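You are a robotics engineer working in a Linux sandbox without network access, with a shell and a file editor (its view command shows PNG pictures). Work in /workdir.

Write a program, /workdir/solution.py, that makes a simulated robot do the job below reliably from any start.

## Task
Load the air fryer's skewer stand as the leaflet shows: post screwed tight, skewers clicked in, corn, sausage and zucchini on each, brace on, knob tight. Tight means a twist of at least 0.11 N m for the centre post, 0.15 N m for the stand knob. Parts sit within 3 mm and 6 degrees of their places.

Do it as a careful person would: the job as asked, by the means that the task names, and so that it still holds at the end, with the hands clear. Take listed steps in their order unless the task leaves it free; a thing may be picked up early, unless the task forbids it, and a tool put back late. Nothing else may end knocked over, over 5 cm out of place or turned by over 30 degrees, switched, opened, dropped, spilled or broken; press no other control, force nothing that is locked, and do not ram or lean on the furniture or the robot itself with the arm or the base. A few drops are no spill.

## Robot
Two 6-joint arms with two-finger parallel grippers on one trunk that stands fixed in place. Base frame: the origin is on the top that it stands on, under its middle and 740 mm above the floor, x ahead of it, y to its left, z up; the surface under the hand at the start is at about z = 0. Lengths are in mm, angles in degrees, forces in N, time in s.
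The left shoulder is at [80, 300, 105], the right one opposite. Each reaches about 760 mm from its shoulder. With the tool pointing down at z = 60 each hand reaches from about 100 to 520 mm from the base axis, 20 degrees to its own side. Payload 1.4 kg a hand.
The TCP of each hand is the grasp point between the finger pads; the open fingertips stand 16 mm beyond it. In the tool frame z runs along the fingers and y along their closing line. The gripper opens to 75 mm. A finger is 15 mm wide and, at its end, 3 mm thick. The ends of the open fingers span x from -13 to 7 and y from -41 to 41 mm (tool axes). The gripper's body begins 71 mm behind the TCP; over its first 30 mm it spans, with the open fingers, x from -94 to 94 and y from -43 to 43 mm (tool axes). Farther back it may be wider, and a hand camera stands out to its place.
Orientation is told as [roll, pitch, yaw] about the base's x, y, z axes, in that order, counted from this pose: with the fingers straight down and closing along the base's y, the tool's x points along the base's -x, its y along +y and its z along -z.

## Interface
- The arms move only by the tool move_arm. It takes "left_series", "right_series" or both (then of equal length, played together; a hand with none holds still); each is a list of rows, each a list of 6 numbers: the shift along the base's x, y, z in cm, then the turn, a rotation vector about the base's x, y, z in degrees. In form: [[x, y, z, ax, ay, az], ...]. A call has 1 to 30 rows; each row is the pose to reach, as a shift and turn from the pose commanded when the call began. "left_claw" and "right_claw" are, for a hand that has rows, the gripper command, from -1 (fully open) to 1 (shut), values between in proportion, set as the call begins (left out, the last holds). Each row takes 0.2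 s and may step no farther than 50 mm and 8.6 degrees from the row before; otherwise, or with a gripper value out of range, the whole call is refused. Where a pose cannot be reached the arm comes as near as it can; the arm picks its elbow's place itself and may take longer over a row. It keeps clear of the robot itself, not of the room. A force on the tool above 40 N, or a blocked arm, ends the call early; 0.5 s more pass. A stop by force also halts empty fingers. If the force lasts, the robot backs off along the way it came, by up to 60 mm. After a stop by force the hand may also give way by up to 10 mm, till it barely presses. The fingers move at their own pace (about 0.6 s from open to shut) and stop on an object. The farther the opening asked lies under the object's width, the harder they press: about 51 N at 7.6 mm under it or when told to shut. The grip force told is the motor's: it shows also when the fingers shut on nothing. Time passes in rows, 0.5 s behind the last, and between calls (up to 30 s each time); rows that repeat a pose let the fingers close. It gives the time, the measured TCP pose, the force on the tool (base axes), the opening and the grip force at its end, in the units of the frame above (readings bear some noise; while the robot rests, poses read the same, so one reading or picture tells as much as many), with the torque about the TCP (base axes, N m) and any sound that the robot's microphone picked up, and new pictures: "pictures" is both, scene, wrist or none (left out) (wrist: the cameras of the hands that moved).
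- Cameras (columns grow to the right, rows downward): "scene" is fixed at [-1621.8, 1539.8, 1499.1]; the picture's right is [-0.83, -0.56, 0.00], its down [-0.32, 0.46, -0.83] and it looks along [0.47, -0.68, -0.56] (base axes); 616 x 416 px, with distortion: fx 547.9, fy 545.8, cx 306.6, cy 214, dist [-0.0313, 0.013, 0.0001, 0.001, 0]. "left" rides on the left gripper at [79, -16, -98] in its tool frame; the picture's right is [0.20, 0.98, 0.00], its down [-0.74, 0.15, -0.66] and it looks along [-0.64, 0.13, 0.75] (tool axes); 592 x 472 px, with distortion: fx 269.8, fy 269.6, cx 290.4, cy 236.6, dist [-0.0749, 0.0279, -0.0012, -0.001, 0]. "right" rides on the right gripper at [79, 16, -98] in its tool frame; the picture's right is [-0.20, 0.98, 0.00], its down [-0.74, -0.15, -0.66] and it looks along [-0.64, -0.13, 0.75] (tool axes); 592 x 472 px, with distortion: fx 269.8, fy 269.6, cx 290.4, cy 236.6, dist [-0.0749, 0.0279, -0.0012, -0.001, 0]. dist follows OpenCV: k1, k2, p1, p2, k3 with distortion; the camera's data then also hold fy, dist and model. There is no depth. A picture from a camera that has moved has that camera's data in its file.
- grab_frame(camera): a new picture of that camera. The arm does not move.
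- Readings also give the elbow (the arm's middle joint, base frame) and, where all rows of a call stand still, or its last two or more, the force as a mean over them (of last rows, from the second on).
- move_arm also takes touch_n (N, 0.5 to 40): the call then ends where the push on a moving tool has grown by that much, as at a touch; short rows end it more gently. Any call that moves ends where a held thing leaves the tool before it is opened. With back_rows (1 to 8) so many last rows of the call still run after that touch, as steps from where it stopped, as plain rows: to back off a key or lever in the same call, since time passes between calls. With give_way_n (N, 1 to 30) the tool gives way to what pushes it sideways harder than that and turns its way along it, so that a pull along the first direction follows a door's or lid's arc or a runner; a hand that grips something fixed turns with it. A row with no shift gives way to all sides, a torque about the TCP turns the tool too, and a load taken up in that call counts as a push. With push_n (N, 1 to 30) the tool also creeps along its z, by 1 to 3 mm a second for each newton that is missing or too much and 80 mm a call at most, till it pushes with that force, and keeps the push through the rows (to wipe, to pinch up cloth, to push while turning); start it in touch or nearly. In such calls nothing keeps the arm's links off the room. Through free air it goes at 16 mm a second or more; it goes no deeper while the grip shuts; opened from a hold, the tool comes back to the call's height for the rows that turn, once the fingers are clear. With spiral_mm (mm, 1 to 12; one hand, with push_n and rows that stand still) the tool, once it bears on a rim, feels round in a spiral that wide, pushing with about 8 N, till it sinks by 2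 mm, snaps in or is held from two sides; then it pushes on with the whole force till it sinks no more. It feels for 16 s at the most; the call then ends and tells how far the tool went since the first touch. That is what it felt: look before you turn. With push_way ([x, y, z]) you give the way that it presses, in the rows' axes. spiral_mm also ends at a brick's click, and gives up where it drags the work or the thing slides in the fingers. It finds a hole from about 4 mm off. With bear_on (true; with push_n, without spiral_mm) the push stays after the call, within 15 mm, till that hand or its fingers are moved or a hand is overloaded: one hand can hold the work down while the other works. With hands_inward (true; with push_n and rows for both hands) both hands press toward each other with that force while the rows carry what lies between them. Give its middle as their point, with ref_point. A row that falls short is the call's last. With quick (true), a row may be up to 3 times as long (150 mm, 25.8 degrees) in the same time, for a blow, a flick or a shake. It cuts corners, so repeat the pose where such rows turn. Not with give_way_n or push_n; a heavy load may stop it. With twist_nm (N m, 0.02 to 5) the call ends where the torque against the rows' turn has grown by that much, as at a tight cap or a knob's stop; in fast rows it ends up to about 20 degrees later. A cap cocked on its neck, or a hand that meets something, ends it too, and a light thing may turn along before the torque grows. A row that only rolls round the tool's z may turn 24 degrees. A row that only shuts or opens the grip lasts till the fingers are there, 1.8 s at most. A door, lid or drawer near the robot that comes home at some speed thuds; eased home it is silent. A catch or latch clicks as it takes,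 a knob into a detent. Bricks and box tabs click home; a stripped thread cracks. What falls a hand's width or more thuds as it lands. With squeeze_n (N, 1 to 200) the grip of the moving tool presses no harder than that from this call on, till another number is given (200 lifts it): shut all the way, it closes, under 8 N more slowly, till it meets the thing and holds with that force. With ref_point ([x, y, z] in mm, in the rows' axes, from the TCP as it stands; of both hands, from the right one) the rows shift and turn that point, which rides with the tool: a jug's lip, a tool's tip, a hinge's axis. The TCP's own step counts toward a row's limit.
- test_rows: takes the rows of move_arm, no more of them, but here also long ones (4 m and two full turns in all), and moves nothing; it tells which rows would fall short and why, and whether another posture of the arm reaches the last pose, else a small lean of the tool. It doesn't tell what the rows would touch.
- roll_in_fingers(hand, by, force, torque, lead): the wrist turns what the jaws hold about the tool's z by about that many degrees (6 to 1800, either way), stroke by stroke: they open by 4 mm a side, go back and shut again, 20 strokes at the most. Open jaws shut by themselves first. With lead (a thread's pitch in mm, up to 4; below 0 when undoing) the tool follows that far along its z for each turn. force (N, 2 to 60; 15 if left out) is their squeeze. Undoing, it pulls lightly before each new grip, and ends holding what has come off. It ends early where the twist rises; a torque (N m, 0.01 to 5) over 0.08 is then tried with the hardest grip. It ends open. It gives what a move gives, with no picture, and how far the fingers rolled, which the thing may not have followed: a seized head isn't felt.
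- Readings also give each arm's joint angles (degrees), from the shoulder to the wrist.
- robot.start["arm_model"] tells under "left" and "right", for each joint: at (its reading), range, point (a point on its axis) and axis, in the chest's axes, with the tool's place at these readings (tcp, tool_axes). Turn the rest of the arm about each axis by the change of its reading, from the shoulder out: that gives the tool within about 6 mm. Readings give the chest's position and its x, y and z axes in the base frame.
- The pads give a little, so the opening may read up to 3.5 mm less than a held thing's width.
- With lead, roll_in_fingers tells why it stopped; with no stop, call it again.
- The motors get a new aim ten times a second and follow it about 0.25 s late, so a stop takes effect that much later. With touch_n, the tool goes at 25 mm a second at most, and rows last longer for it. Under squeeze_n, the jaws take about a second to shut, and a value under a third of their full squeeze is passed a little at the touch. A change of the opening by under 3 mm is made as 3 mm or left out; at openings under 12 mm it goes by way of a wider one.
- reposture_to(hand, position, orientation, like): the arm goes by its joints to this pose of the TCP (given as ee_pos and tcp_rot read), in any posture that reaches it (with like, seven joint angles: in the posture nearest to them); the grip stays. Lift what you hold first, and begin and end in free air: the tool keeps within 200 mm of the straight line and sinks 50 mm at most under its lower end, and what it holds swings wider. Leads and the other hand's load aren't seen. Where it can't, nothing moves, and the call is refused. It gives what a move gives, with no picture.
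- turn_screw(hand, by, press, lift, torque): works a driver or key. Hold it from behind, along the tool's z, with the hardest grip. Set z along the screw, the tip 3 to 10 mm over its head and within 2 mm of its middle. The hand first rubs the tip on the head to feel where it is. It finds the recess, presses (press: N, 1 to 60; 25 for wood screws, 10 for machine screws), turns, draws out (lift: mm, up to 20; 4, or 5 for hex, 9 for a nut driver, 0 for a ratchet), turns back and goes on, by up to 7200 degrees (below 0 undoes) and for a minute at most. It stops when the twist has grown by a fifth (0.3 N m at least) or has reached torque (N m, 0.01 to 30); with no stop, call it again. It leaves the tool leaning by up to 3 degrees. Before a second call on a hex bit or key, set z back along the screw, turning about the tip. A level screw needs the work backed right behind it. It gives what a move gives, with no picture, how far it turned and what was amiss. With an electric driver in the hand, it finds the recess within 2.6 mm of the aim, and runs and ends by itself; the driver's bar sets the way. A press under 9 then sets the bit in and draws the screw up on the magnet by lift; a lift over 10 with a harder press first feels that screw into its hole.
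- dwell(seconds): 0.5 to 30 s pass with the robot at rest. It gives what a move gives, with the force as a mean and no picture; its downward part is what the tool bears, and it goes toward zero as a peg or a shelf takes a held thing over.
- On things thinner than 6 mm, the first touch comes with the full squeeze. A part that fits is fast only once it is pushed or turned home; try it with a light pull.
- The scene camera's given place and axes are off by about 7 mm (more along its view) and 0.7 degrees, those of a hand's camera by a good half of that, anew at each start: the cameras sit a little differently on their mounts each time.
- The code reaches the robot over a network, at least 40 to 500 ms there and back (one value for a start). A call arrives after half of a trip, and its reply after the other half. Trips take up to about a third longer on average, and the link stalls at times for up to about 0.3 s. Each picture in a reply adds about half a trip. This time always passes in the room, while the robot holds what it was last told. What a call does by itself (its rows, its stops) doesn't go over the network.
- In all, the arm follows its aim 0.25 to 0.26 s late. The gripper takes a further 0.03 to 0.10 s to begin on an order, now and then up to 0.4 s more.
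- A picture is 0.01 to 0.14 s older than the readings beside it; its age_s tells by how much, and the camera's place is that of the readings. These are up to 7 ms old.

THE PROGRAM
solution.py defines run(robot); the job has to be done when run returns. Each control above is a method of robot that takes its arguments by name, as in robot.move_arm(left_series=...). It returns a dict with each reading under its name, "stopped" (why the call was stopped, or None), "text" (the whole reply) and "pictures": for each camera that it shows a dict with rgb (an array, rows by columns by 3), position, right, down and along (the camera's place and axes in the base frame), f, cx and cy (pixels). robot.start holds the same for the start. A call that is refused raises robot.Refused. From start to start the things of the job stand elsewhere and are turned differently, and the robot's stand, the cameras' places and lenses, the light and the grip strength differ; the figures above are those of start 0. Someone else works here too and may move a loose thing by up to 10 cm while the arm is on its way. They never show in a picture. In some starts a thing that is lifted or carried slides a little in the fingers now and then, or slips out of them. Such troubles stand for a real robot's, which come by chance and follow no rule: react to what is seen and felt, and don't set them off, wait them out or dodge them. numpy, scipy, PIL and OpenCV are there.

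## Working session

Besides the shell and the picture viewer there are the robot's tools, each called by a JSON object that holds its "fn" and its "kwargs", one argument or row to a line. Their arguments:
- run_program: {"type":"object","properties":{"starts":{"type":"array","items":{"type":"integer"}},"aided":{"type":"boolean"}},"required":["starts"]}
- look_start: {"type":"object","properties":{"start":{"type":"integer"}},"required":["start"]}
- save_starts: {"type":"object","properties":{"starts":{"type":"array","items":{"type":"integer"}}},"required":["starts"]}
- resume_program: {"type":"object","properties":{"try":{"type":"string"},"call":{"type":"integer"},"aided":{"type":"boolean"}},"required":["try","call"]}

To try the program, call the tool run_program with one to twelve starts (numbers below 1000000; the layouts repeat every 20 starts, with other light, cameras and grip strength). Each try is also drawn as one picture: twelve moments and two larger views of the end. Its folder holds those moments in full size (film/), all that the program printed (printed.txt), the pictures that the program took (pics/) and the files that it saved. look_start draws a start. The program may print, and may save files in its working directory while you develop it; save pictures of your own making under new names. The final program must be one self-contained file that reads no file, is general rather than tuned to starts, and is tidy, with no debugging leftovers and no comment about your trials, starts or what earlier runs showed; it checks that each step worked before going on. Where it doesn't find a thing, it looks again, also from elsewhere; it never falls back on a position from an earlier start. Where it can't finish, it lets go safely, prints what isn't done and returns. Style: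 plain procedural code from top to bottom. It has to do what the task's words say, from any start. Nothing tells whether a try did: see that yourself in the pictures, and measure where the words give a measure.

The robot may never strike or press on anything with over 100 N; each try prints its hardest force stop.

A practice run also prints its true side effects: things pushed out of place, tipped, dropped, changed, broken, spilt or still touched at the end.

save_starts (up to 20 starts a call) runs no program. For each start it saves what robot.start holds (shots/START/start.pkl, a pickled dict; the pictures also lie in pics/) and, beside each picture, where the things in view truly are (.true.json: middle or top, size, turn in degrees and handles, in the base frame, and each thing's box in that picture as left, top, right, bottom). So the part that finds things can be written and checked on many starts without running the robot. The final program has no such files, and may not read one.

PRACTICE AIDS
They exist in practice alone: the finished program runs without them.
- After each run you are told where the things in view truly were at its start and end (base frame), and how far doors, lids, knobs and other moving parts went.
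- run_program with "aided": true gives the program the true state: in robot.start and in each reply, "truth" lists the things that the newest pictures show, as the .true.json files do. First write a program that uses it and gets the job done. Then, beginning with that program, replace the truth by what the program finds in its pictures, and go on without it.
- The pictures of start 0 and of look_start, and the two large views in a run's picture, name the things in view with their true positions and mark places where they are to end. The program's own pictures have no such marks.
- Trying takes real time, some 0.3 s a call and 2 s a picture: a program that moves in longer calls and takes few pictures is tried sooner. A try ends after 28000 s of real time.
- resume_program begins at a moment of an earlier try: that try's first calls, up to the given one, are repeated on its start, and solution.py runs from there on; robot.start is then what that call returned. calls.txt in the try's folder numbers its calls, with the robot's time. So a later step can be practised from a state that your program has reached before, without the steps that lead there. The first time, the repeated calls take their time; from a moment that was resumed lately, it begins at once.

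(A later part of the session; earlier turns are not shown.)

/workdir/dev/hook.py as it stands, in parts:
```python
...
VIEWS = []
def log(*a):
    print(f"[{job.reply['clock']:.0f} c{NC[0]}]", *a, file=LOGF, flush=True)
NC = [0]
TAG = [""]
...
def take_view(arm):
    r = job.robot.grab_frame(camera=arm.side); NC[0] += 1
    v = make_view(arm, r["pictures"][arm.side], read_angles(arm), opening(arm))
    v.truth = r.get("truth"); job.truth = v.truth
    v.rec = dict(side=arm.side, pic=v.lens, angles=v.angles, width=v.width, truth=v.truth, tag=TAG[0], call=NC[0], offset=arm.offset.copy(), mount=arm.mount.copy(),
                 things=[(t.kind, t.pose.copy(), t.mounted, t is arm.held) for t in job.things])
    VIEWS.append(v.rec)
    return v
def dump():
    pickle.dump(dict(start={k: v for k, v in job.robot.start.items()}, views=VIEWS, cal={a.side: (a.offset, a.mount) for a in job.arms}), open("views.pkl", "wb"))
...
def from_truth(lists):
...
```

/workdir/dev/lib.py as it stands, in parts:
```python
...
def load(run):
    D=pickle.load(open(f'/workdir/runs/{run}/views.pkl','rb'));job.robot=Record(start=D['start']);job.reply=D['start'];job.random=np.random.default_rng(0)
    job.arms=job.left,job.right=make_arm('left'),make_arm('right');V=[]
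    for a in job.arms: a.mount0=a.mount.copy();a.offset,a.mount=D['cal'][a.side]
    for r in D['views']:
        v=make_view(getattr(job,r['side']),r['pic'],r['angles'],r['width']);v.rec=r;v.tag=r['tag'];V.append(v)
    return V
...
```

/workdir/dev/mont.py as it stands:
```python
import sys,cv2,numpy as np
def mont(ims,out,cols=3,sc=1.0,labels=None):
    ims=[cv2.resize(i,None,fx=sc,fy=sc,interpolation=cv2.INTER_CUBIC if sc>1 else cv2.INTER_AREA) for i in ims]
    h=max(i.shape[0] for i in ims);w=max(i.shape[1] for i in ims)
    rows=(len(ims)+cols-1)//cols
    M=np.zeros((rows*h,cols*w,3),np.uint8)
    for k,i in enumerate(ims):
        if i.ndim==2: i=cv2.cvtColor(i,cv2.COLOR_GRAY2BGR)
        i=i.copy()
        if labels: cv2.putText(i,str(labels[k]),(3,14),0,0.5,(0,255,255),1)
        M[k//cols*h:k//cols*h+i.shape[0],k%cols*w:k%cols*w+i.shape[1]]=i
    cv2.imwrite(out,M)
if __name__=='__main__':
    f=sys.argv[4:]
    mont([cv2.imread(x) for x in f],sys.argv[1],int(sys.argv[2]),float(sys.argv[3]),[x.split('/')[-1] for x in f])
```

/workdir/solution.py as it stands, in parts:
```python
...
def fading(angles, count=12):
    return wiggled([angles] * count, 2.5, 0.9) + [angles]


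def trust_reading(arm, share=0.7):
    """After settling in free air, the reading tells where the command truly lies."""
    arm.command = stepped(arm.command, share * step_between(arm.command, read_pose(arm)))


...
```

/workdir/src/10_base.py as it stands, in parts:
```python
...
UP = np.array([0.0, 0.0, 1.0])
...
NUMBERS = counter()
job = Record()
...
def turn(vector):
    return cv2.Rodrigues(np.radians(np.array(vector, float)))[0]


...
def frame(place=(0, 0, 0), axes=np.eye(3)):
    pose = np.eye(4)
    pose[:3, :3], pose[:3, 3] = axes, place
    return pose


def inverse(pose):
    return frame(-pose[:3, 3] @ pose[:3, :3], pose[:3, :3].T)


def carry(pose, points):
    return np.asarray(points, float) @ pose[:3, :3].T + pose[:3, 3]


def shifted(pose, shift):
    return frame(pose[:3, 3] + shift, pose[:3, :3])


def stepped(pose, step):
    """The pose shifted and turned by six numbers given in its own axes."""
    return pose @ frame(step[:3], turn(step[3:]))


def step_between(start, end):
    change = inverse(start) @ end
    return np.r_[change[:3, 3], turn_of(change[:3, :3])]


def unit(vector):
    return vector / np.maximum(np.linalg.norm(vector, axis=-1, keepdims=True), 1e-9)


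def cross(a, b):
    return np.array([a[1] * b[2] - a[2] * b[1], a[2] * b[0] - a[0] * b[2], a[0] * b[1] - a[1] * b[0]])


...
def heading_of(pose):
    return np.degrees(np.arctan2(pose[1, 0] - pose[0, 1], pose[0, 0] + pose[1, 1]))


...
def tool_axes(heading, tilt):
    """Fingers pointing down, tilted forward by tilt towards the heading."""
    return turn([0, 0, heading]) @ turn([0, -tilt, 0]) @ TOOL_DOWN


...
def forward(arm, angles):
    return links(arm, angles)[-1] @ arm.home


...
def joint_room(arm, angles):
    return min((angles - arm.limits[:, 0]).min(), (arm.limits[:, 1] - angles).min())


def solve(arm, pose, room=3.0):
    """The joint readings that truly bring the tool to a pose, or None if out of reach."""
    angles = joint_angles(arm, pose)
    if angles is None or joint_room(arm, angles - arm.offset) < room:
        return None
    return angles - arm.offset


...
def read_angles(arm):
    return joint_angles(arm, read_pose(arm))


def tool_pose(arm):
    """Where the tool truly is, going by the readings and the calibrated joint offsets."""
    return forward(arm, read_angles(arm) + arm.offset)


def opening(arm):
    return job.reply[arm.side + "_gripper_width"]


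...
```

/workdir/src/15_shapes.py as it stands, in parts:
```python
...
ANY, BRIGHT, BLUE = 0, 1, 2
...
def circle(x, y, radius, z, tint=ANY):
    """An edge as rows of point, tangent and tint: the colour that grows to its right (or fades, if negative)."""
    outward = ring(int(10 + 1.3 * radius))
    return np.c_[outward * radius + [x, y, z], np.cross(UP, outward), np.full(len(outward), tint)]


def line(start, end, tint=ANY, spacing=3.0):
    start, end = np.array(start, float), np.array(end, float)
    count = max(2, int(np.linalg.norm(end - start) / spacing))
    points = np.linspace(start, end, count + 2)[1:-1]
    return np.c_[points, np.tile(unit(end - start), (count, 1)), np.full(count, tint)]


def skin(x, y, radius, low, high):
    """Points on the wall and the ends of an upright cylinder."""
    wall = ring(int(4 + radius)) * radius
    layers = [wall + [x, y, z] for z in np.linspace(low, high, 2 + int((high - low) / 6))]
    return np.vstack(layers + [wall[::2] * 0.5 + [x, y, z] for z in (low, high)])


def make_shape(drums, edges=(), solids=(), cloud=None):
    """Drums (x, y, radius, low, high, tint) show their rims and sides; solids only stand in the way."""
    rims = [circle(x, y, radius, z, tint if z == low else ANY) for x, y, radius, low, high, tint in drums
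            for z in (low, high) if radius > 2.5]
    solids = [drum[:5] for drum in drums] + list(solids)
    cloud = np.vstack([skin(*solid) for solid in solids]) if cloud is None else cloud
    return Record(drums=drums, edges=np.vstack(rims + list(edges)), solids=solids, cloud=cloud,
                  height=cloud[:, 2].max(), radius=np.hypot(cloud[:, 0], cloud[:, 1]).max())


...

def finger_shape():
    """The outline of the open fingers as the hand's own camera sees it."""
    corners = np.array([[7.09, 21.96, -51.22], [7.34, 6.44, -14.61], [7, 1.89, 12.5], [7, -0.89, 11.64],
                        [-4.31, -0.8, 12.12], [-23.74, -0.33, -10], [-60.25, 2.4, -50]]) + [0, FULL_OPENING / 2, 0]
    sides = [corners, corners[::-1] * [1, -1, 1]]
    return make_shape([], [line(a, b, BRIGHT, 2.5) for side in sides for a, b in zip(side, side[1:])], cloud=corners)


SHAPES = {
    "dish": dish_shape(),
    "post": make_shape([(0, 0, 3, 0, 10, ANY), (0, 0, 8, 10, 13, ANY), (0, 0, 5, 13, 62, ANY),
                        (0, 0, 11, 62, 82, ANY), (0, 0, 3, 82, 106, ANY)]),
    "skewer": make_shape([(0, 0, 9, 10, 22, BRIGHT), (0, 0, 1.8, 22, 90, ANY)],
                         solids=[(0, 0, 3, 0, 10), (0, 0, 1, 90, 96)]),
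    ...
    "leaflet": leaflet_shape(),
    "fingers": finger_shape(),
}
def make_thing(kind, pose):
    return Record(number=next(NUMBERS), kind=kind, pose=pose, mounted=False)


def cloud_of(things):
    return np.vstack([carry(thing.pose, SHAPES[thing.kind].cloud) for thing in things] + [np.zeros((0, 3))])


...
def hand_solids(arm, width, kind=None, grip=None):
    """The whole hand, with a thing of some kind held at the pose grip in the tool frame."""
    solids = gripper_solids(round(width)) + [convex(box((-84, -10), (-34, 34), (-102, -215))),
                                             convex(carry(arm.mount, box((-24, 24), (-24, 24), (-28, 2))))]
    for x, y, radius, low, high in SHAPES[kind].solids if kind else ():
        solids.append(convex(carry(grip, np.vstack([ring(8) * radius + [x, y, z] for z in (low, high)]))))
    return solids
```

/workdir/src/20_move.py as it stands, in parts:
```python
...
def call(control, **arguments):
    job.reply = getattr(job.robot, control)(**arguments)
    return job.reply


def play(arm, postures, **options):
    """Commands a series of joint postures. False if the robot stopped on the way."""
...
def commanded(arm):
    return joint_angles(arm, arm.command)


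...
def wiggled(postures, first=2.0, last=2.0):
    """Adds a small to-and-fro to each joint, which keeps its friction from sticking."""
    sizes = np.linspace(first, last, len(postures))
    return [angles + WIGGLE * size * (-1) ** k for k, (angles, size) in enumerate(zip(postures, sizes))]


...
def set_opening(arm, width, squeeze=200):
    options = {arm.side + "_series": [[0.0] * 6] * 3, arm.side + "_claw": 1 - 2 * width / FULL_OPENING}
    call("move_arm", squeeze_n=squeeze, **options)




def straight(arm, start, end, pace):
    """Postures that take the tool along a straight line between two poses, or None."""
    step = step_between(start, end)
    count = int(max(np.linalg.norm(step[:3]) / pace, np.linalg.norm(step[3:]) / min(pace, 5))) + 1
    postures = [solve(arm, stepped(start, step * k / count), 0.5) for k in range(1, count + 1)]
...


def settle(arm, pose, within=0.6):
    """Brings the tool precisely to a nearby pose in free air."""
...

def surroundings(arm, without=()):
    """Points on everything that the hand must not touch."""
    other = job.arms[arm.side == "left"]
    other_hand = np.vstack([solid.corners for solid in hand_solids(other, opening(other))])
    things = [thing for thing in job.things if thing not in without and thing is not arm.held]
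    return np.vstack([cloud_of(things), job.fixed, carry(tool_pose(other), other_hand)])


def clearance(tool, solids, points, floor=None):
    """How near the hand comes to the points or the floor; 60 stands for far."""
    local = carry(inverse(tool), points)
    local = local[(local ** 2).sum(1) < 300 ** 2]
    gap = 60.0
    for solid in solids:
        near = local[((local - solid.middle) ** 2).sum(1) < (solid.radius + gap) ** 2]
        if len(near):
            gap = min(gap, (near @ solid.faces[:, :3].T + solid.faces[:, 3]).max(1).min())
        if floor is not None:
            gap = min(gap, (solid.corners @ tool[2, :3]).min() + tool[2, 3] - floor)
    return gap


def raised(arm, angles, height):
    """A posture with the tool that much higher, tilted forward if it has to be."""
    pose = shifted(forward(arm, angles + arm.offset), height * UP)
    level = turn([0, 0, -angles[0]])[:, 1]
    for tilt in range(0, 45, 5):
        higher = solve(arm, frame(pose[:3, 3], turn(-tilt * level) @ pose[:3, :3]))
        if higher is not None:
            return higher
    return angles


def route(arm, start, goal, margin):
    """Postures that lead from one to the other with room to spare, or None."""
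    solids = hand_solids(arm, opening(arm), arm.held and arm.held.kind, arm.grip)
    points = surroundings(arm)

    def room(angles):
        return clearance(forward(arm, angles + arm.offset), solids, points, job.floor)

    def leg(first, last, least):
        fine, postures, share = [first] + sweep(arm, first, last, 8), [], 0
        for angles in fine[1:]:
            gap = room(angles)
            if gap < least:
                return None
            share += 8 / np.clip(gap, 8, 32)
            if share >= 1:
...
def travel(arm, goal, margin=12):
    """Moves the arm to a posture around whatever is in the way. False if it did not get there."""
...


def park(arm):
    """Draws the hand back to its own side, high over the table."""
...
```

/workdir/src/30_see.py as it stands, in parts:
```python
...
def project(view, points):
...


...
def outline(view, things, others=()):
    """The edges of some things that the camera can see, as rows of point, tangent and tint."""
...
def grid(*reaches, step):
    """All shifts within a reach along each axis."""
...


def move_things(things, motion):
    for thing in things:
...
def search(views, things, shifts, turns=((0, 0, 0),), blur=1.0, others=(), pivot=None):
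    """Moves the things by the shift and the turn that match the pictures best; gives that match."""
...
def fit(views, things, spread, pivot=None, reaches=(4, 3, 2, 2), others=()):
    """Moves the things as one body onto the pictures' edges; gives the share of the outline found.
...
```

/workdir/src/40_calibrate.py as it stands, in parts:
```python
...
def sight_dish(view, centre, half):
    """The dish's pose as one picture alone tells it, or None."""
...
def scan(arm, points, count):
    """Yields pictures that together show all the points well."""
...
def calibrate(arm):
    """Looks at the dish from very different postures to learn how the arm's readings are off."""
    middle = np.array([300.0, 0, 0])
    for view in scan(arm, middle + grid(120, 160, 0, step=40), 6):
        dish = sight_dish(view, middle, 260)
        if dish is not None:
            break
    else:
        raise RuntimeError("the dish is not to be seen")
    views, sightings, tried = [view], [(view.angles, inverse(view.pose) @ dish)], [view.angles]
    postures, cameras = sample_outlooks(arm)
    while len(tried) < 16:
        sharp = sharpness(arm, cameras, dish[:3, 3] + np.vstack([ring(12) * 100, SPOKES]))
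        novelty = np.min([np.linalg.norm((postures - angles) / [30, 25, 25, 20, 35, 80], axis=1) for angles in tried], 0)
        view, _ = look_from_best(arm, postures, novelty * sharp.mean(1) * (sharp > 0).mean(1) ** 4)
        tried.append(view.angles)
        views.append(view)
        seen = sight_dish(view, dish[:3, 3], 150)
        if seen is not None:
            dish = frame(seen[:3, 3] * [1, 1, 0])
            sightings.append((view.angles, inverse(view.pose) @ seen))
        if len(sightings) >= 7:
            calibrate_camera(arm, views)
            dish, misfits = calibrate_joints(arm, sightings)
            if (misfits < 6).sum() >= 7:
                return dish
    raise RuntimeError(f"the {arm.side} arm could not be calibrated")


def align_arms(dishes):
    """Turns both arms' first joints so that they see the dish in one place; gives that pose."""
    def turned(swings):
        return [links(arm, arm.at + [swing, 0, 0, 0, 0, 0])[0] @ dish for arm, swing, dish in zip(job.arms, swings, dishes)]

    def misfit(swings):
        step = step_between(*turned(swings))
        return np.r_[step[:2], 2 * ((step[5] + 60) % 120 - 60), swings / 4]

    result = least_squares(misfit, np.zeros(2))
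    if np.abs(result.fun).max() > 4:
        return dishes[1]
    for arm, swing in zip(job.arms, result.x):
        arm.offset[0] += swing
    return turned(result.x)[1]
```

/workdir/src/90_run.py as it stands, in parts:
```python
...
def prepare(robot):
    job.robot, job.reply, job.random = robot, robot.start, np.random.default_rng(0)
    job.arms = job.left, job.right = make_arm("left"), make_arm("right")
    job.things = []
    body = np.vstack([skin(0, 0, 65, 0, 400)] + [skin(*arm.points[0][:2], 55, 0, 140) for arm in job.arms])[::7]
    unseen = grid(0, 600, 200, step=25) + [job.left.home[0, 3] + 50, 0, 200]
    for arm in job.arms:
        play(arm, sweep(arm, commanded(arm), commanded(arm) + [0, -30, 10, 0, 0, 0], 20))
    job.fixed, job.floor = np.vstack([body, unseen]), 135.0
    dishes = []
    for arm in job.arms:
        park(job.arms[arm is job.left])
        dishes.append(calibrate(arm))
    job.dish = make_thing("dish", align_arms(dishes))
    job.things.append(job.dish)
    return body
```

```bash
cd /workdir; python3 - <<'E'
s=open('src/15_shapes.py').read()
s=s.replace('''def make_shape(drums, edges=(), solids=(), cloud=None):''','''def make_shape(drums, edges=(), solids=(), cloud=None, slabs=()):''')
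s=s.replace("solids=solids, cloud=cloud,\n","solids=solids, cloud=cloud, slabs=slabs,\n")
s=s.replace('''def finger_shape():''','''def board_shape(*slabs):
    """Level boards, each as its middle and half its size; the lower one is brighter than the table."""
    edges, cloud = [], []
    for k, (middle, half) in enumerate(slabs):
        corners = middle + np.array([[1, -1, 1], [1, 1, 1], [-1, 1, 1], [-1, -1, 1]]) * half
        for a, b in zip(corners, np.roll(corners, -1, 0)):
            inset = unit(b - a) * (1 if k else 14)
            edges.append(line(a + inset, b - inset, ANY if k else -BRIGHT, 6))
            cloud.append(line(a, b, spacing=5)[:, :3])
    return make_shape([], edges, cloud=np.vstack(cloud), slabs=slabs)


def finger_shape():''')
s=s.replace('''    "fingers":''','''    "vegetable board": board_shape(([0, 0, 5], [110, 115, 5])),
    "skewer board": board_shape(([0, 0, 5], [95, 100, 5]), ([50, 0, 16.5], [15, 85, 6.5])),
    "unseen": board_shape(([0, 0, 0], [900, 900, 135]), ([1350, 0, 0], [900, 900, 900])),
    "fingers":''')
open('src/15_shapes.py','w').write(s)

s=open('src/20_move.py').read()
i=s.index('def surroundings');j=s.index('def raised')
s=s[:i]+'''def surroundings(arm, without=()):
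    """Everything that the hand must not touch: points on the things, and the boards as slabs."""
    other = job.arms[arm is job.left]
    other_hand = np.vstack([solid.corners for solid in hand_solids(other, opening(other))])
    things = [thing for thing in job.things if thing not in without and thing is not arm.held]
    slabs = [(inverse(thing.pose @ frame(middle)), half) for thing in things for middle, half in SHAPES[thing.kind].slabs]
    return Record(points=np.vstack([cloud_of(things), job.fixed, carry(tool_pose(other), other_hand)]), slabs=slabs)


def clearance(tool, solids, room, slack=0.0):
    """How near the hand comes to anything; the table and the boards count as slack lower. 60 is far."""
    corners = carry(tool, np.vstack([solid.corners for solid in solids]))
    gap = min([60.0, corners[:, 2].min() + slack]
              + [(np.abs(carry(back, corners + slack * UP)) - half).max(1).min() for back, half in room.slabs])
    local = carry(inverse(tool), room.points)
    local = local[(local ** 2).sum(1) < 300 ** 2]
    for solid in solids:
        near = local[((local - solid.middle) ** 2).sum(1) < (solid.radius + gap) ** 2]
        if len(near):
            gap = min(gap, (near @ solid.faces[:, :3].T + solid.faces[:, 3]).max(1).min())
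    return gap


'''+s[j:]
s=s.replace('''    points = surroundings(arm)

    def room(angles):
        return clearance(forward(arm, angles + arm.offset), solids, points, job.floor)
''','''    around = surroundings(arm)

    def room(angles):
        return clearance(forward(arm, angles + arm.offset), solids, around)
''')
open('src/20_move.py','w').write(s)

s=open('src/15_shapes.py').read()
s=s.replace('''    "unseen": board_shape(([0, 0, 0], [900, 900, 135]), ([1350, 0, 0], [900, 900, 900])),
''','''    "unseen": make_shape([], [circle(0, 0, 1, 0)], cloud=np.zeros((1, 3)),
                         slabs=[([0, 0, 0], [900, 900, 135]), ([1350, 0, 0], [900, 900, 900])]),
''')
open('src/15_shapes.py','w').write(s)

s=open('src/90_run.py').read()
s=s.replace('''    job.things = []
    body = np''','''    job.things = [make_thing("unseen", frame())]
    job.fixed = np''').replace('''    unseen = grid(0, 600, 200, step=25) + [job.left.home[0, 3] + 50, 0, 200]
''','').replace('''    job.fixed, job.floor = np.vstack([body, unseen]), 135.0
''','').replace("    return body\n","")
s=s.replace("skin(0, 0, 65, 0, 400)] + [skin(*arm.points[0][:2], 55, 0, 140)","skin(0, 0, 60, 0, 400)] + [skin(*arm.points[0][:2], 45, 0, 130)")
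open('src/90_run.py','w').write(s)

s=open('src/40_calibrate.py').read()
s=s.replace("if len(sightings) >= 7:","if len(sightings) >= 5:").replace("if (misfits < 6).sum() >= 7:","if (misfits < 6).sum() >= 5:\n                arm.sightings = sightings")
s=s.replace('''def align_arms''','''def refine_calibration(arm):
    """Adds sightings from close above the dish, where the hand will work."""
    middle, sightings = job.dish.pose[:3, 3], []
    for k, (swing, tilt, height) in enumerate(((-75, 5, 60), (-35, 20, 90), (0, 10, 50), (35, 5, 90), (75, 20, 70))):
        for extra in (0, 10, 20, 30):
            axes = tool_axes(bearing(arm, middle) + swing, tilt + extra)
            goal = solve(arm, frame(middle + height * UP - axes[:, 2] * [70, 70, 0] + axes[:, 0] * [15, 15, 0], axes))
            if goal is not None and travel(arm, goal, 15):
                view = take_view(arm)
                seen = sight_dish(view, middle, 120)
                if seen is not None:
                    sightings.append((view.angles, inverse(view.pose) @ seen))
                break
    swing = arm.offset[0]
    arm.offset[0] = 0
    dish, misfits = calibrate_joints(arm, arm.sightings + sightings)
    return dish


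def align_arms''')
open('src/40_calibrate.py','w').write(s)
s=open('src/10_base.py').read()
s=s.replace('''def opening(arm):''','''def bearing(arm, place):
    return np.degrees(np.arctan2(*(place - arm.points[0])[1::-1]))


def opening(arm):''')
open('src/10_base.py','w').write(s)
E
cat > src/60_handle.py <<'E'


# ---------------------------------------------------------------- picking things up

PAD = np.array([-1.0, 0.0, 8.0])
GRIPS = {
    "post": Record(height=71.0, width=22.0, spare=16, squeeze=200, lift=32, hover=8),
    "skewer": Record(height=45.0, width=3.6, spare=20, squeeze=200, lift=32, hover=8),
    "corn": Record(height=11.0, width=43.0, spare=14, squeeze=12, lift=30, hover=8),
    "sausage": Record(height=11.0, width=33.0, spare=14, squeeze=12, lift=30, hover=8),
    "zucchini": Record(height=11.0, width=39.0, spare=14, squeeze=12, lift=30, hover=8),
    "brace": Record(height=13.0, width=26.0, spare=12, squeeze=200, lift=30, hover=8),
    "knob": Record(height=11.0, width=30.0, spare=14, squeeze=200, lift=30, hover=8),
}


def grip_pose(kind, heading, tilt):
    """The tool's pose in a thing's own frame."""
    axes = tool_axes(heading, tilt)
    return frame(GRIPS[kind].height * UP - axes @ PAD, axes)


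def rate_line(arm, tool, rise, solids, around, slack=0.0):
    """How good a straight way up from a tool pose is: its clearance, cut down near the joints' limits."""
    rating = np.inf
    for share in np.linspace(1, 0, 2 + int(np.linalg.norm(rise) / 20)):
        pose = shifted(tool, share * rise)
        angles = solve(arm, pose)
        if angles is None:
            return -np.inf
        rating = min(rating, clearance(pose, solids, around, slack), 2 * joint_room(arm, angles) - 3, angles[2] - 25)
        if rating < 0:
            break
    return rating


def measure_grip(arm, view):
    """Finds how the held thing sits between the fingers; gives the share of its outline seen."""
    thing = arm.held
    thing.pose = view.tool @ arm.grip
    across = view.tool[:3, 1]
    along = unit(cross(across, thing.pose[:3, 2]))
    pivot = frame(carry(view.tool, PAD), np.transpose([along, across, cross(along, across)]))
    others = [other for other in job.things if other is not thing]
    search([view], [thing], grid(5, 0, 5, step=1.0) @ pivot[:3, :3].T, grid(0, 6, 0, step=1.5), 1.0, others, pivot)
    share = fit([view], [thing], [2, 0.4, 2, 0.5, 3, 3], pivot, (3, 2, 2), others)
    arm.grip = inverse(view.tool) @ thing.pose
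    return share


def stand():
    return [job.dish] + [thing for thing in job.things if thing.mounted]


def measure_stand(view, reach=5.0):
    """Finds the stand in a picture; gives the share of its outline seen."""
    others = [thing for thing in job.things if thing not in stand()]
    level = frame([*job.dish.pose[:2, 3], 0], turn([0, 0, heading_of(job.dish.pose)]))
    move_things(stand(), level @ inverse(job.dish.pose))
    search([view], stand(), grid(reach, reach, 2, step=1.0), grid(0, 0, 3, step=1.5), 1.0, others)
    return fit([view], stand(), [3, 3, 1.5, 0.3, 0.3, 3], None, (3, 2, 2), others)
E
cat >> dev/hook.py <<'E'
def truth_things():
    L = [job.robot.start["truth"]] + [v["truth"] for v in VIEWS]
    d = [t for T in L for t in T if t["name"] == "drip dish"][0]
    C = frame([0, 0, 0], turn([0, 0, (heading_of(job.dish.pose) - d["yaw"] - 90 + 60) % 120 - 60]))
    C[:2, 3] = job.dish.pose[:2, 3] - (C[:3, :3] @ d["centre"])[:2]
    job.C = C
    out = from_truth(L)
    for t in out:
        if t.kind == "brace": t.pose = stepped(t.pose, [-13, 0, 0, 0, 0, 0])
    for name in ("vegetable board", "skewer board"):
        t = [t for T in L for t in T if t["name"] == name][0]
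        out.append(make_thing(name, frame([*t["centre"][:2], 0], turn([0, 0, t["yaw"] + 90]))))
    for t in out: t.pose = C @ t.pose
    return out
def checkpoint(name):
    st = {k: v for k, v in vars(job).items() if k not in ("robot",)}
    pickle.dump((st, job.robot.start, NC[0]), open(f"ck_{name}.pkl", "wb")); log("CHECKPOINT", name, "call", NC[0])
def restore(robot, path):
    global NUMBERS
    st, start, NC[0] = pickle.load(open(path, "rb"))
    vars(job).update(st); job.reply = dict(job.reply, **robot.start); NUMBERS = counter(100000 + 1000 * NC[0])
    class R:
        def __getattr__(s, k): return start if k == "start" else getattr(robot, k)
    job.robot = R()
def snap(view, things, name, sc=3):
    im = (255 * (view.lens["rgb"][:, :, ::-1] / 255.) ** .7).astype("uint8"); im = cv2.resize(im, None, fx=sc, fy=sc, interpolation=cv2.INTER_CUBIC)
    if things:
        for u in (project(view, outline(view, things)[:, :3]) + .5) * sc - .5: cv2.circle(im, tuple(np.round(u * 16).astype(int)), 12, (0, 0, 255), -1, cv2.LINE_AA, 4)
    cv2.imwrite(f"s{NC[0]:04d}_{name}.jpg", im[:sc * 300, sc * 120:sc * 470])
def state(arm, ref=None):
    r = job.reply; s = arm.side; t = tool_pose(arm)
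    out = f"dq {commanded(arm) - read_angles(arm)} F {r[s + '_wrist_force']} T {r[s + '_ft_torque']} w {r[s + '_gripper_width']} g {r[s + '_gripper_force']}"
    if ref is not None and arm.grip is not None: out = f"part {step_between(ref, t @ arm.grip)} " + out
    return out
E
cat > dev/e2.py <<'E'
_cj = calibrate_joints
def calibrate_joints(arm, s):
    p, m = _cj(arm, s); log("cal", arm.side, arm.offset, p[:2, 3], heading_of(p), m); return p, m
def best_line(arm, kind, base, rise, width, without, tilts, held=False, slack=0, headings=range(0, 360, 10)):
    around = surroundings(arm, without); best = (-1e9,)
    for tilt in tilts:
        solids = hand_solids(arm, width)
        for h in headings:
            g = grip_pose(kind, h, tilt); r = rate_line(arm, base @ g, rise, solids, around, slack)
            if r > -1e8:
                r = min(r, 15) - 0.1 * tilt - 0.02 * abs(solve(arm, base @ g)[5])
                if r > best[0]: best = (r, h, tilt)
    return best
def setup(robot):
    TAG[0] = "cal"; prepare(robot)
    for arm in job.arms[::-1]:
        TAG[0] = "scan"
        for v in scan(arm, grid(175, 260, 0, step=25) + [290, arm.sign * 270, 15], 2): pass
        park(arm)
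    job.things = [job.dish] + truth_things()
    TAG[0] = "cal2"; dishes = {}
    for arm in job.arms[::-1]:
        dishes[arm.side] = refine_calibration(arm)
        if arm is job.right: park(arm)
    job.dish.pose = align_arms([dishes["left"], dishes["right"]])
    job.things = [job.dish] + truth_things()
    log("dish", job.dish.pose[:3, 3], heading_of(job.dish.pose), [a.offset for a in job.arms])
def pick(arm, thing, tilt, headings=range(0, 360, 10), look=45):
    G = GRIPS[thing.kind]; TAG[0] = thing.kind
    r, h, tilt = best_line(arm, thing.kind, thing.pose, look * UP, G.width + G.spare, [thing], [tilt], slack=10, headings=headings); log("pick", thing.kind, r, h, tilt)
    g = grip_pose(thing.kind, h, tilt)
    set_opening(arm, G.width + G.spare)
    assert travel(arm, solve(arm, shifted(thing.pose @ g, look * UP)), 4)
    v = take_view(arm); p0 = thing.pose.copy(); others = [t for t in job.things if t is not thing]
    s = search([v], [thing], grid(8, 8, 2, step=1.0), others=others); sh = fit([v], [thing], [3, 3, 1, .4, .4, 3], others=others); log("seen", s, sh, step_between(p0, thing.pose)); snap(v, [thing], "pre")
    goal = thing.pose @ g
    play(arm, straight(arm, tool_pose(arm), shifted(goal, 6 * UP), 8)); settle(arm, shifted(goal, 6 * UP))
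    play(arm, wiggled(straight(arm, shifted(goal, 6 * UP), goal, 1.0), 1.6, 1.2) + [solve(arm, goal)])
    log("at grip", step_between(goal, tool_pose(arm)), state(arm))
    v = take_view(arm); snap(v, [thing], "at")
    set_opening(arm, 0, G.squeeze); call("dwell", seconds=0.5); log("shut", step_between(goal, tool_pose(arm)), state(arm))
    arm.held, arm.grip = thing, inverse(tool_pose(arm)) @ thing.pose
    play(arm, wiggled(straight(arm, goal, shifted(goal, 14 * UP), 1.5), 1.2, 1.2) + straight(arm, shifted(goal, 14 * UP), shifted(goal, G.lift * UP), 6))
    log("lifted", step_between(goal, tool_pose(arm)), state(arm))
    v = take_view(arm); g0 = arm.grip.copy(); sh = measure_grip(arm, v); log("grip", sh, step_between(g0, arm.grip)); snap(v, [thing], "held")
def hover(arm, seat, depth, turns=range(0, 360, 10)):
    thing = arm.held; G = GRIPS[thing.kind]; solids = hand_solids(arm, G.width + 8); around = surroundings(arm); best = (-1e9,)
    for a in turns:
        tool = stepped(job.dish.pose @ seat, [0, 0, 0, 0, 0, a]) @ inverse(arm.grip)
        r = rate_line(arm, tool, (depth + 20) * UP, solids, around)
        if r > -1e8:
            r = min(r, 15) - 0.03 * abs(solve(arm, tool)[5])
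            if r > best[0]: best = (r, a)
    log("place", best); seat = stepped(seat, [0, 0, 0, 0, 0, best[1]])
    top = lambda up: shifted(job.dish.pose @ seat, (depth + up) * UP) @ inverse(arm.grip)
    assert travel(arm, solve(arm, top(16)), 5)
    for up in (16, 6):
        settle(arm, top(up)); v = take_view(arm); g0 = arm.grip.copy(); d0 = job.dish.pose.copy()
        a, b = measure_grip(arm, v), measure_stand(v)
        log("hover", a, b, "grip", step_between(g0, arm.grip), "dish", step_between(d0, job.dish.pose), "part", step_between(job.dish.pose @ seat, thing.pose)); snap(v, stand() + [thing], "hover")
    settle(arm, top(6)); log("settled", state(arm, job.dish.pose @ seat))
    return seat
def run(robot):
  try:
    t0 = time.time(); setup(robot); checkpoint("cal")
    arm = job.left; post = [t for t in job.things if t.kind == "post"][0]
    pick(arm, post, 10); checkpoint("picked")
    seat = hover(arm, frame([0, 0, 8]), 10); checkpoint("hover"); job.seat = seat
    ref = job.dish.pose @ seat; at = lambda z: shifted(ref, z * UP) @ inverse(arm.grip)
    for z0, z1 in ((16, 12), (12, 8), (8, 4), (4, 0), (0, -4)):
        play(arm, wiggled(straight(arm, at(z0), at(z1), .7), 1.5, 1.5) + [solve(arm, at(z1))]); log("down", z1, state(arm, ref))
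    v = take_view(arm); g0 = arm.grip.copy(); a, b = measure_grip(arm, v), measure_stand(v); log("in", a, b, step_between(g0, arm.grip), step_between(job.dish.pose @ seat, post.pose)); snap(v, stand() + [post], "in")
    checkpoint("in")
    log("end", time.time() - t0)
  finally:
    dump()
E
./build.sh e2
```

```text
1128 solution.py
```

{"fn": "run_program", "kwargs": {
  "starts": [28],
  "aided": true
}}

```text
start 28: the program ran to its end; ended at 204 s after 91 calls; force stops 0; side effects: sk post is still touched; picture: runs/007_start28/film.png
truly, at the start (base frame, mm): drip dish middle [295.0, -15.0, 9.0], turned -79.0 degrees; corn wheel middle [258.0, -189.0, 19.0], turned -84.0 degrees; corn wheel middle [340.0, -410.0, 9.0], turned 11.0 degrees; corn wheel middle [316.0, -260.0, 19.0], turned 83.0 degrees; sausage piece middle [327.0, -188.0, 19.0], turned 53.0 degrees; sausage piece middle [388.0, -248.0, 19.0], turned 10.0 degrees; zucchini round middle [255.0, -261.0, 19.0], turned -70.0 degrees; zucchini round middle [327.0, -331.0, 19.0], turned 113.0 degrees; zucchini round middle [394.0, -189.0, 19.0], turned 172.0 degrees; three-armed brace middle [262.0, 296.0, 16.0], turned -6.0 degrees; centre post middle [370.0, 159.0, 66.0], turned -90.0 degrees; skewer middle [370.0, 291.0, 61.0], turned -90.0 degrees; skewer middle [370.0, 247.0, 61.0], turned -90.0 degrees; skewer middle [370.0, 203.0, 61.0], turned -90.0 degrees; vegetable board middle [325.0, -260.0, 5.0], turned -90.0 degrees; skewer board middle [320.0, 225.0, 12.0], turned -90.0 degrees
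truly, at the end (base frame, mm): drip dish middle [295.0, -15.0, 9.0], turned -79.0 degrees; corn wheel middle [258.0, -189.0, 19.0], turned -84.0 degrees; corn wheel middle [340.0, -410.0, 9.0], turned 11.0 degrees; corn wheel middle [316.0, -260.0, 19.0], turned 83.0 degrees; sausage piece middle [165.0, -347.0, 9.0], turned 139.0 degrees; sausage piece middle [327.0, -188.0, 19.0], turned 53.0 degrees; sausage piece middle [388.0, -248.0, 19.0], turned 10.0 degrees; zucchini round middle [255.0, -261.0, 19.0], turned -70.0 degrees; zucchini round middle [327.0, -331.0, 19.0], turned 113.0 degrees; zucchini round middle [394.0, -189.0, 19.0], turned 172.0 degrees; three-armed brace middle [262.0, 296.0, 16.0], turned -6.0 degrees; centre post middle [295.0, -15.0, 66.0], turned -104.0 degrees; skewer middle [370.0, 291.0, 61.0], turned -90.0 degrees; skewer middle [370.0, 247.0, 61.0], turned -90.0 degrees; skewer middle [370.0, 203.0, 61.0], turned -90.0 degrees; stand knob middle [285.0, 163.0, 19.0], turned 90.0 degrees
```

```bash
cd /workdir; cat runs/007_start28/log.txt; python3 dev/mont.py pics/a.png 3 0.6 runs/007_start28/s*.jpg
```

```text
[35 c14] cal left [-0.    0.67 -0.74  0.44  0.09 -3.56] [296.12 -13.72] 10.081040114967944 [3.51 3.63 1.32 2.46 1.32]
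[60 c25] cal right [ 0.    0.5  -0.24  3.12  3.6  -0.02] [286.31 -21.25] 9.83729916507357 [6.24 6.87 5.51 6.07 5.43]
[65 c27] cal right [-0.   -1.55  0.84  2.74  3.87  0.24] [287.23 -22.01] 9.626854089827674 [ 6.38  9.52  1.16  3.86 11.65  0.91]
[67 c29] cal right [-0.   -1.46  0.82  2.78  3.78  0.13] [286.7  -21.97] 9.738346002757767 [ 6.16  8.98  2.11  3.71 11.58  1.18  1.94]
[70 c31] cal right [-0.   -1.54  0.72  2.98  3.85  0.11] [286.44 -22.19] 9.761063839512843 [ 6.89  9.93  1.53  4.5  11.82  0.97  2.42  1.86]
[108 c49] cal right [-0.    0.72 -0.39  3.09  3.67  0.07] [287.6  -20.88] 9.73638266057125 [5.86 6.62 5.15 5.71 5.18 4.55 5.15 5.73 3.54 2.98 4.18 4.2 ]
[130 c60] cal left [-0.    0.49 -0.33  0.05  0.16 -3.53] [296.88 -14.34] 10.0443737045729 [2.9  5.01 0.9  1.85 1.25 3.64 1.98 1.69 1.61 2.82]
[130 c60] dish [288.45 -21.57   0.  ] 9.562956028102757 [array([ 1.52,  0.49, -0.33,  0.05,  0.16, -3.53]), array([-0.17,  0.72, -0.39,  3.09,  3.67,  0.07])]
[130 c60] CHECKPOINT cal call 60
[130 c60] pick post 13.775002872148553 320 10
[137 c63] seen 0.3814438136784105 0.5341614906832298 [ 0.07  3.56 -0.05  0.22  0.36  0.  ]
[152 c68] at grip [-2.1   1.04 -2.91 -0.23 -0.49 -0.12] dq [ 0.07  0.15  0.54 -0.17 -0.08 -0.08] F [1.0, -0.7, 0.7] T [0.06, 0.0, 0.07] w 38.0 g 0.1
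[154 c71] shut [-2.37  0.23 -2.77 -0.23 -0.59 -0.12] dq [-0.06  0.23  0.42 -0.02 -0.08 -0.21] F [2.7, -0.2, 1.6] T [0.03, 0.07, -0.02] w 20.5 g 54.7
[158 c72] lifted [ -3.68  -1.33 -25.04   0.27   0.59   0.06] dq [-0.14 -0.38 -1.04  0.79  0.09 -0.04] F [-2.0, 1.0, -3.0] T [-0.05, -0.03, -0.02] w 20.5 g 55.0
[158 c73] grip 0.6013986013986014 [-0.8   0.48  3.11 -0.76 -0.69 -0.22]
[158 c73] CHECKPOINT picked call 73
[158 c73] place (np.float64(14.953334258039385), 330)
[172 c78] hover 0.6099290780141844 0.8924731182795699 grip [ 3.23 -1.31 -3.41 -0.04 -0.82 -0.69] dish [ 0.54  1.13  0.71 -0.13  0.22 -1.02] part [ 3.3  -3.29 20.87  0.27 -1.01  0.37]
[182 c82] hover 0.6170212765957447 0.8913043478260869 grip [ 0.59 -0.22 -0.81  0.07  0.02 -0.09] dish [ 0.79  0.59 -0.32 -0.06  0.    0.21] part [ 0.7  -1.11 15.25  0.1  -0.01 -0.06]
[193 c85] settled part [-0.63 -0.76 17.16 -0.04 -0.03 -0.08] dq [-0.04  0.03  0.04 -0.05  0.   -0.01] F [-1.3, 2.3, -0.8] T [-0.04, -0.01, 0.0] w 20.4 g 54.9
[193 c85] CHECKPOINT hover call 85
[195 c86] down 12 part [ 0.02  0.38 12.96 -0.12  0.03  0.01] dq [ 0.13  0.11  0.06 -0.12  0.13  0.1 ] F [-0.1, -1.0, -0.3] T [0.02, -0.01, -0.02] w 20.4 g 54.7
[197 c87] down 8 part [ 0.97 -0.33  9.46 -0.32 -0.08  0.19] dq [ 0.19  0.09  0.2  -0.05  0.22 -0.04] F [-1.8, 2.3, -1.8] T [0.03, 0.0, 0.03] w 20.4 g 55.1
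[199 c88] down 4 part [ 1.33 -1.15  6.75 -0.45 -0.1  -0.13] dq [ 0.17  0.03  0.58 -0.28  0.37  0.24] F [-0.2, -1.4, -0.1] T [0.02, 0.02, 0.02] w 20.4 g 54.6
[202 c89] down 0 part [ 0.62 -1.55  4.97 -0.49 -0.33  0.19] dq [ 0.02  0.43  0.5  -0.38  0.2  -0.21] F [0.3, -0.3, 1.9] T [0.14, 0.07, -0.01] w 20.4 g 55.2
[204 c90] down -4 part [ 1.07 -1.77  4.69 -0.66 -0.57  0.08] dq [ 0.03  0.74  0.88 -0.77  0.23 -0.1 ] F [1.2, -0.9, 3.0] T [0.21, 0.1, -0.04] w 20.4 g 54.9
[204 c91] in 0.7007299270072993 0.8918918918918919 [-1.4   0.95 -0.43  0.89  1.32  0.08] [-0.17 -0.11  4.87  0.21  0.7   0.22]
[204 c91] CHECKPOINT in call 91
[204 c91] end 203.61041378974915
```

View /workdir/pics/a.png

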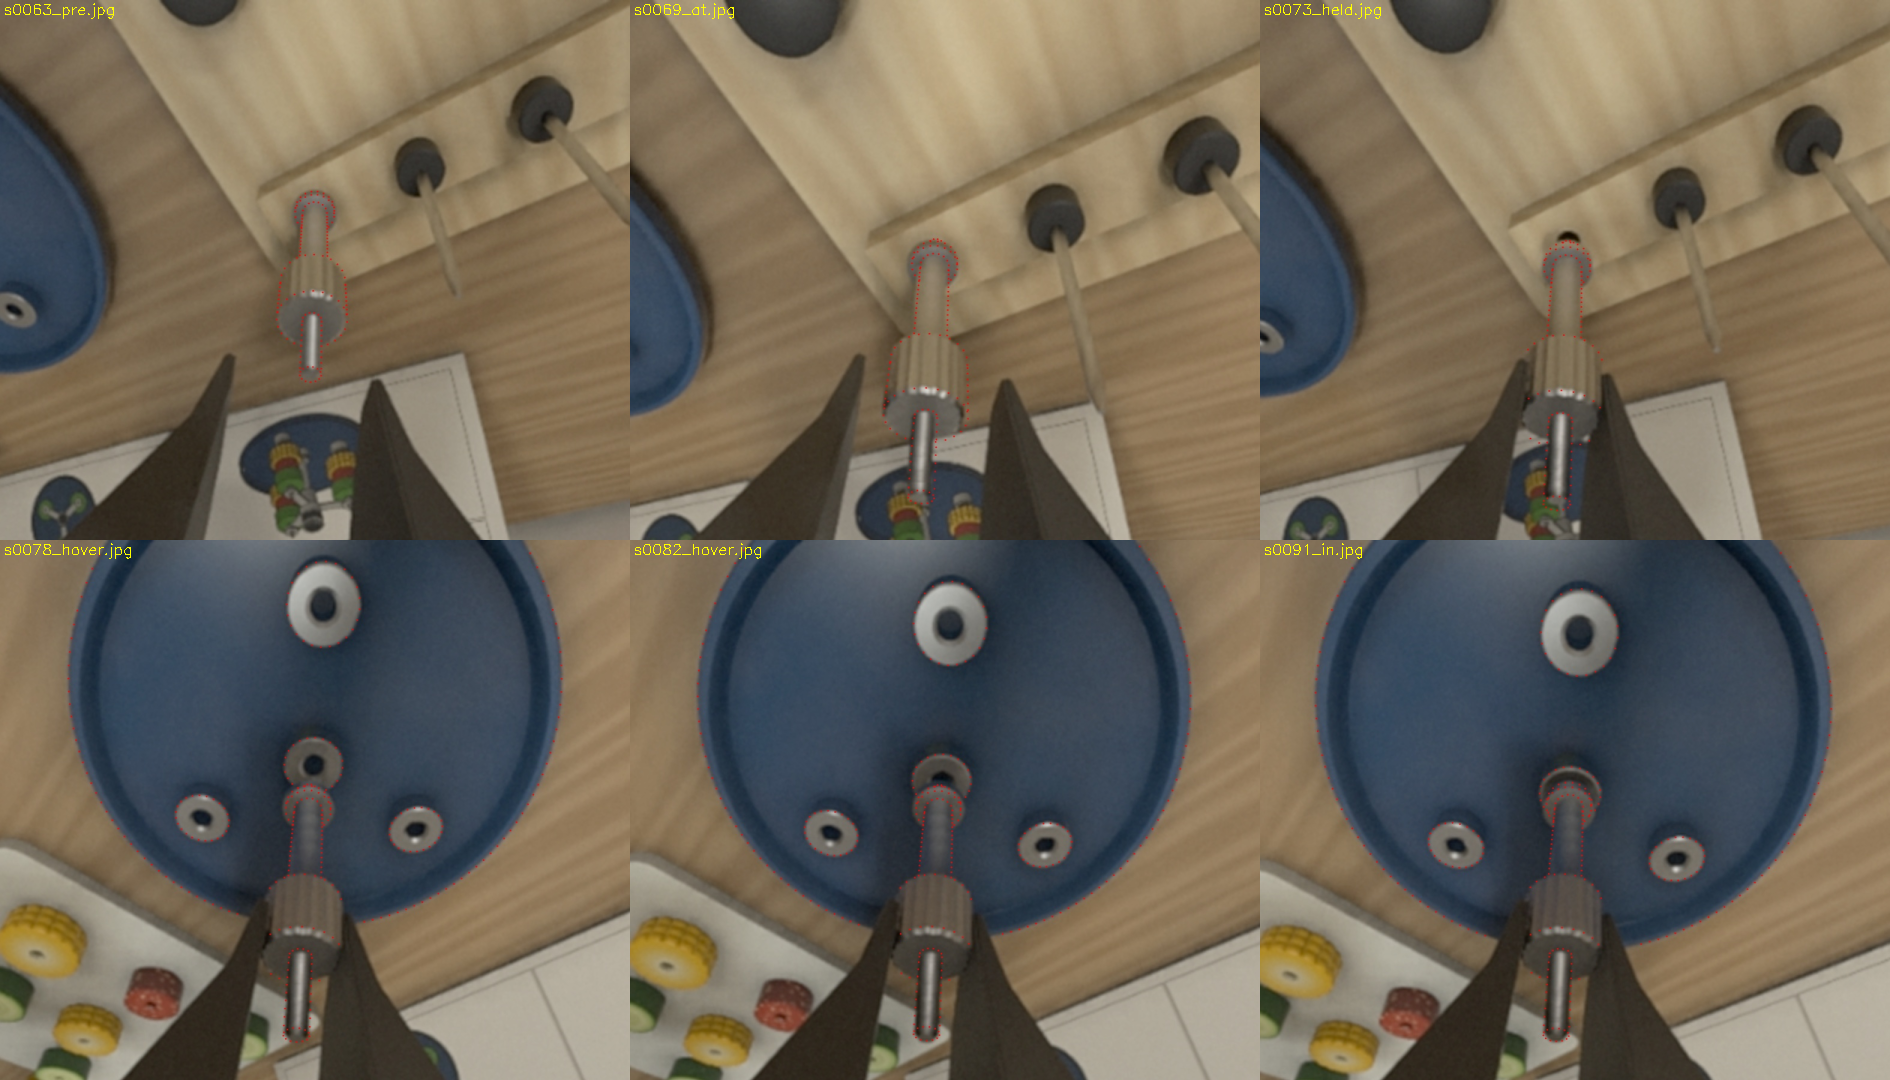

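```bash
cd /workdir; python3 - <<'E'
s=open('dev/e2.py').read()
open('dev/x.py','w').write(s[:s.index('def run(robot)')])
E
cat > build.sh <<'E'
#!/bin/bash
cd /workdir
cat src/*.py > solution.py
if [ -n "$1" ]; then cat dev/hook.py >> solution.py; for f in "$@"; do cat dev/$f.py >> solution.py; done; fi
python3 -m py_compile solution.py && wc -l solution.py
E
cat > dev/e3.py <<'E'
def run(robot):
  try:
    restore(robot, "/workdir/runs/007_start28/ck_in.pkl")
    arm = job.left; post = arm.held; G = GRIPS["post"]
    seat = job.seat
    log(read_angles(arm))
    def at(a, z): return stepped(job.dish.pose @ seat, [0, 0, z, 0, 0, a]) @ inverse(arm.grip)
    log([(a, solve(arm, at(a, 5)) is not None) for a in range(-150, 151, 15)])
    def swing(a0, a1, z): 
        n = int(abs(a1 - a0) / 6) + 1
        return [solve(arm, at(a, z), .5) for a in np.linspace(a0, a1, n + 1)[1:]]
    def look(name):
        v = take_view(arm); d0 = job.dish.pose.copy(); b = measure_stand(v); log(name, b, "dish", step_between(d0, job.dish.pose), heading_of(job.dish.pose)); snap(v, stand(), name)
    a = 0; z = 4.8
    for k in range(9):
        for a1 in (range(a - 30, -61, -30) if k == 0 or k > 3 else (-60,)):
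            play(arm, swing(a, a1, z - 8)); a = a1; log("turn", k, state(arm, stepped(job.dish.pose @ seat, [0, 0, 0, 0, 0, a])))
        z = (tool_pose(arm) @ arm.grip)[2, 3] - 8
        if k % 2 == 0: look("turned")
        play(arm, fading(solve(arm, at(a, z)), 6))
        set_opening(arm, 32); log("open", state(arm, job.dish.pose @ seat))
        play(arm, swing(a, 60, 4) + fading(solve(arm, at(60, 4)), 10)); a = 60; z = 4; trust_reading(arm)
        set_opening(arm, 0); log("shut", state(arm, job.dish.pose @ seat))
    look("end")
  finally:
    dump()
E
./build.sh x e3
```

```text
1140 solution.py
```

{"fn": "resume_program", "kwargs": {
  "try": "007_start28",
  "call": 91,
  "aided": true
}}

```text
start 28: the program ran to its end; ended at 378 s after 76 calls; force stops 0; side effects: sk post is still touched; picture: runs/008_start28/film.png
truly, at the start (base frame, mm): drip dish middle [295.0, -15.0, 9.0], turned -79.0 degrees; corn wheel middle [258.0, -189.0, 19.0], turned -84.0 degrees; corn wheel middle [340.0, -410.0, 9.0], turned 11.0 degrees; corn wheel middle [316.0, -260.0, 19.0], turned 83.0 degrees; sausage piece middle [327.0, -188.0, 19.0], turned 53.0 degrees; sausage piece middle [388.0, -248.0, 19.0], turned 10.0 degrees; zucchini round middle [255.0, -261.0, 19.0], turned -70.0 degrees; zucchini round middle [327.0, -331.0, 19.0], turned 113.0 degrees; zucchini round middle [394.0, -189.0, 19.0], turned 172.0 degrees; three-armed brace middle [262.0, 296.0, 16.0], turned -6.0 degrees; centre post middle [370.0, 159.0, 66.0], turned -90.0 degrees; skewer middle [370.0, 291.0, 61.0], turned -90.0 degrees; skewer middle [370.0, 247.0, 61.0], turned -90.0 degrees; skewer middle [370.0, 203.0, 61.0], turned -90.0 degrees; vegetable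 board middle [325.0, -260.0, 5.0], turned -90.0 degrees; skewer board middle [320.0, 225.0, 12.0], turned -90.0 degrees
truly, at the end (base frame, mm): drip dish middle [295.0, -16.0, 9.0], turned -79.0 degrees; corn wheel middle [258.0, -189.0, 19.0], turned -84.0 degrees; corn wheel middle [340.0, -410.0, 9.0], turned 11.0 degrees; corn wheel middle [316.0, -260.0, 19.0], turned 83.0 degrees; sausage piece middle [165.0, -347.0, 9.0], turned 139.0 degrees; sausage piece middle [327.0, -188.0, 19.0], turned 53.0 degrees; sausage piece middle [388.0, -248.0, 19.0], turned 10.0 degrees; zucchini round middle [255.0, -261.0, 19.0], turned -70.0 degrees; zucchini round middle [327.0, -331.0, 19.0], turned 113.0 degrees; zucchini round middle [394.0, -189.0, 19.0], turned 172.0 degrees; three-armed brace middle [262.0, 296.0, 16.0], turned -6.0 degrees; centre post middle [295.0, -16.0, 63.0], turned -42.0 degrees; skewer middle [370.0, 291.0, 61.0], turned -90.0 degrees; skewer middle [370.0, 247.0, 61.0], turned -90.0 degrees; skewer middle [370.0, 203.0, 61.0], turned -90.0 degrees; stand knob middle [285.0, 163.0, 19.0], turned 90.0 degrees
```

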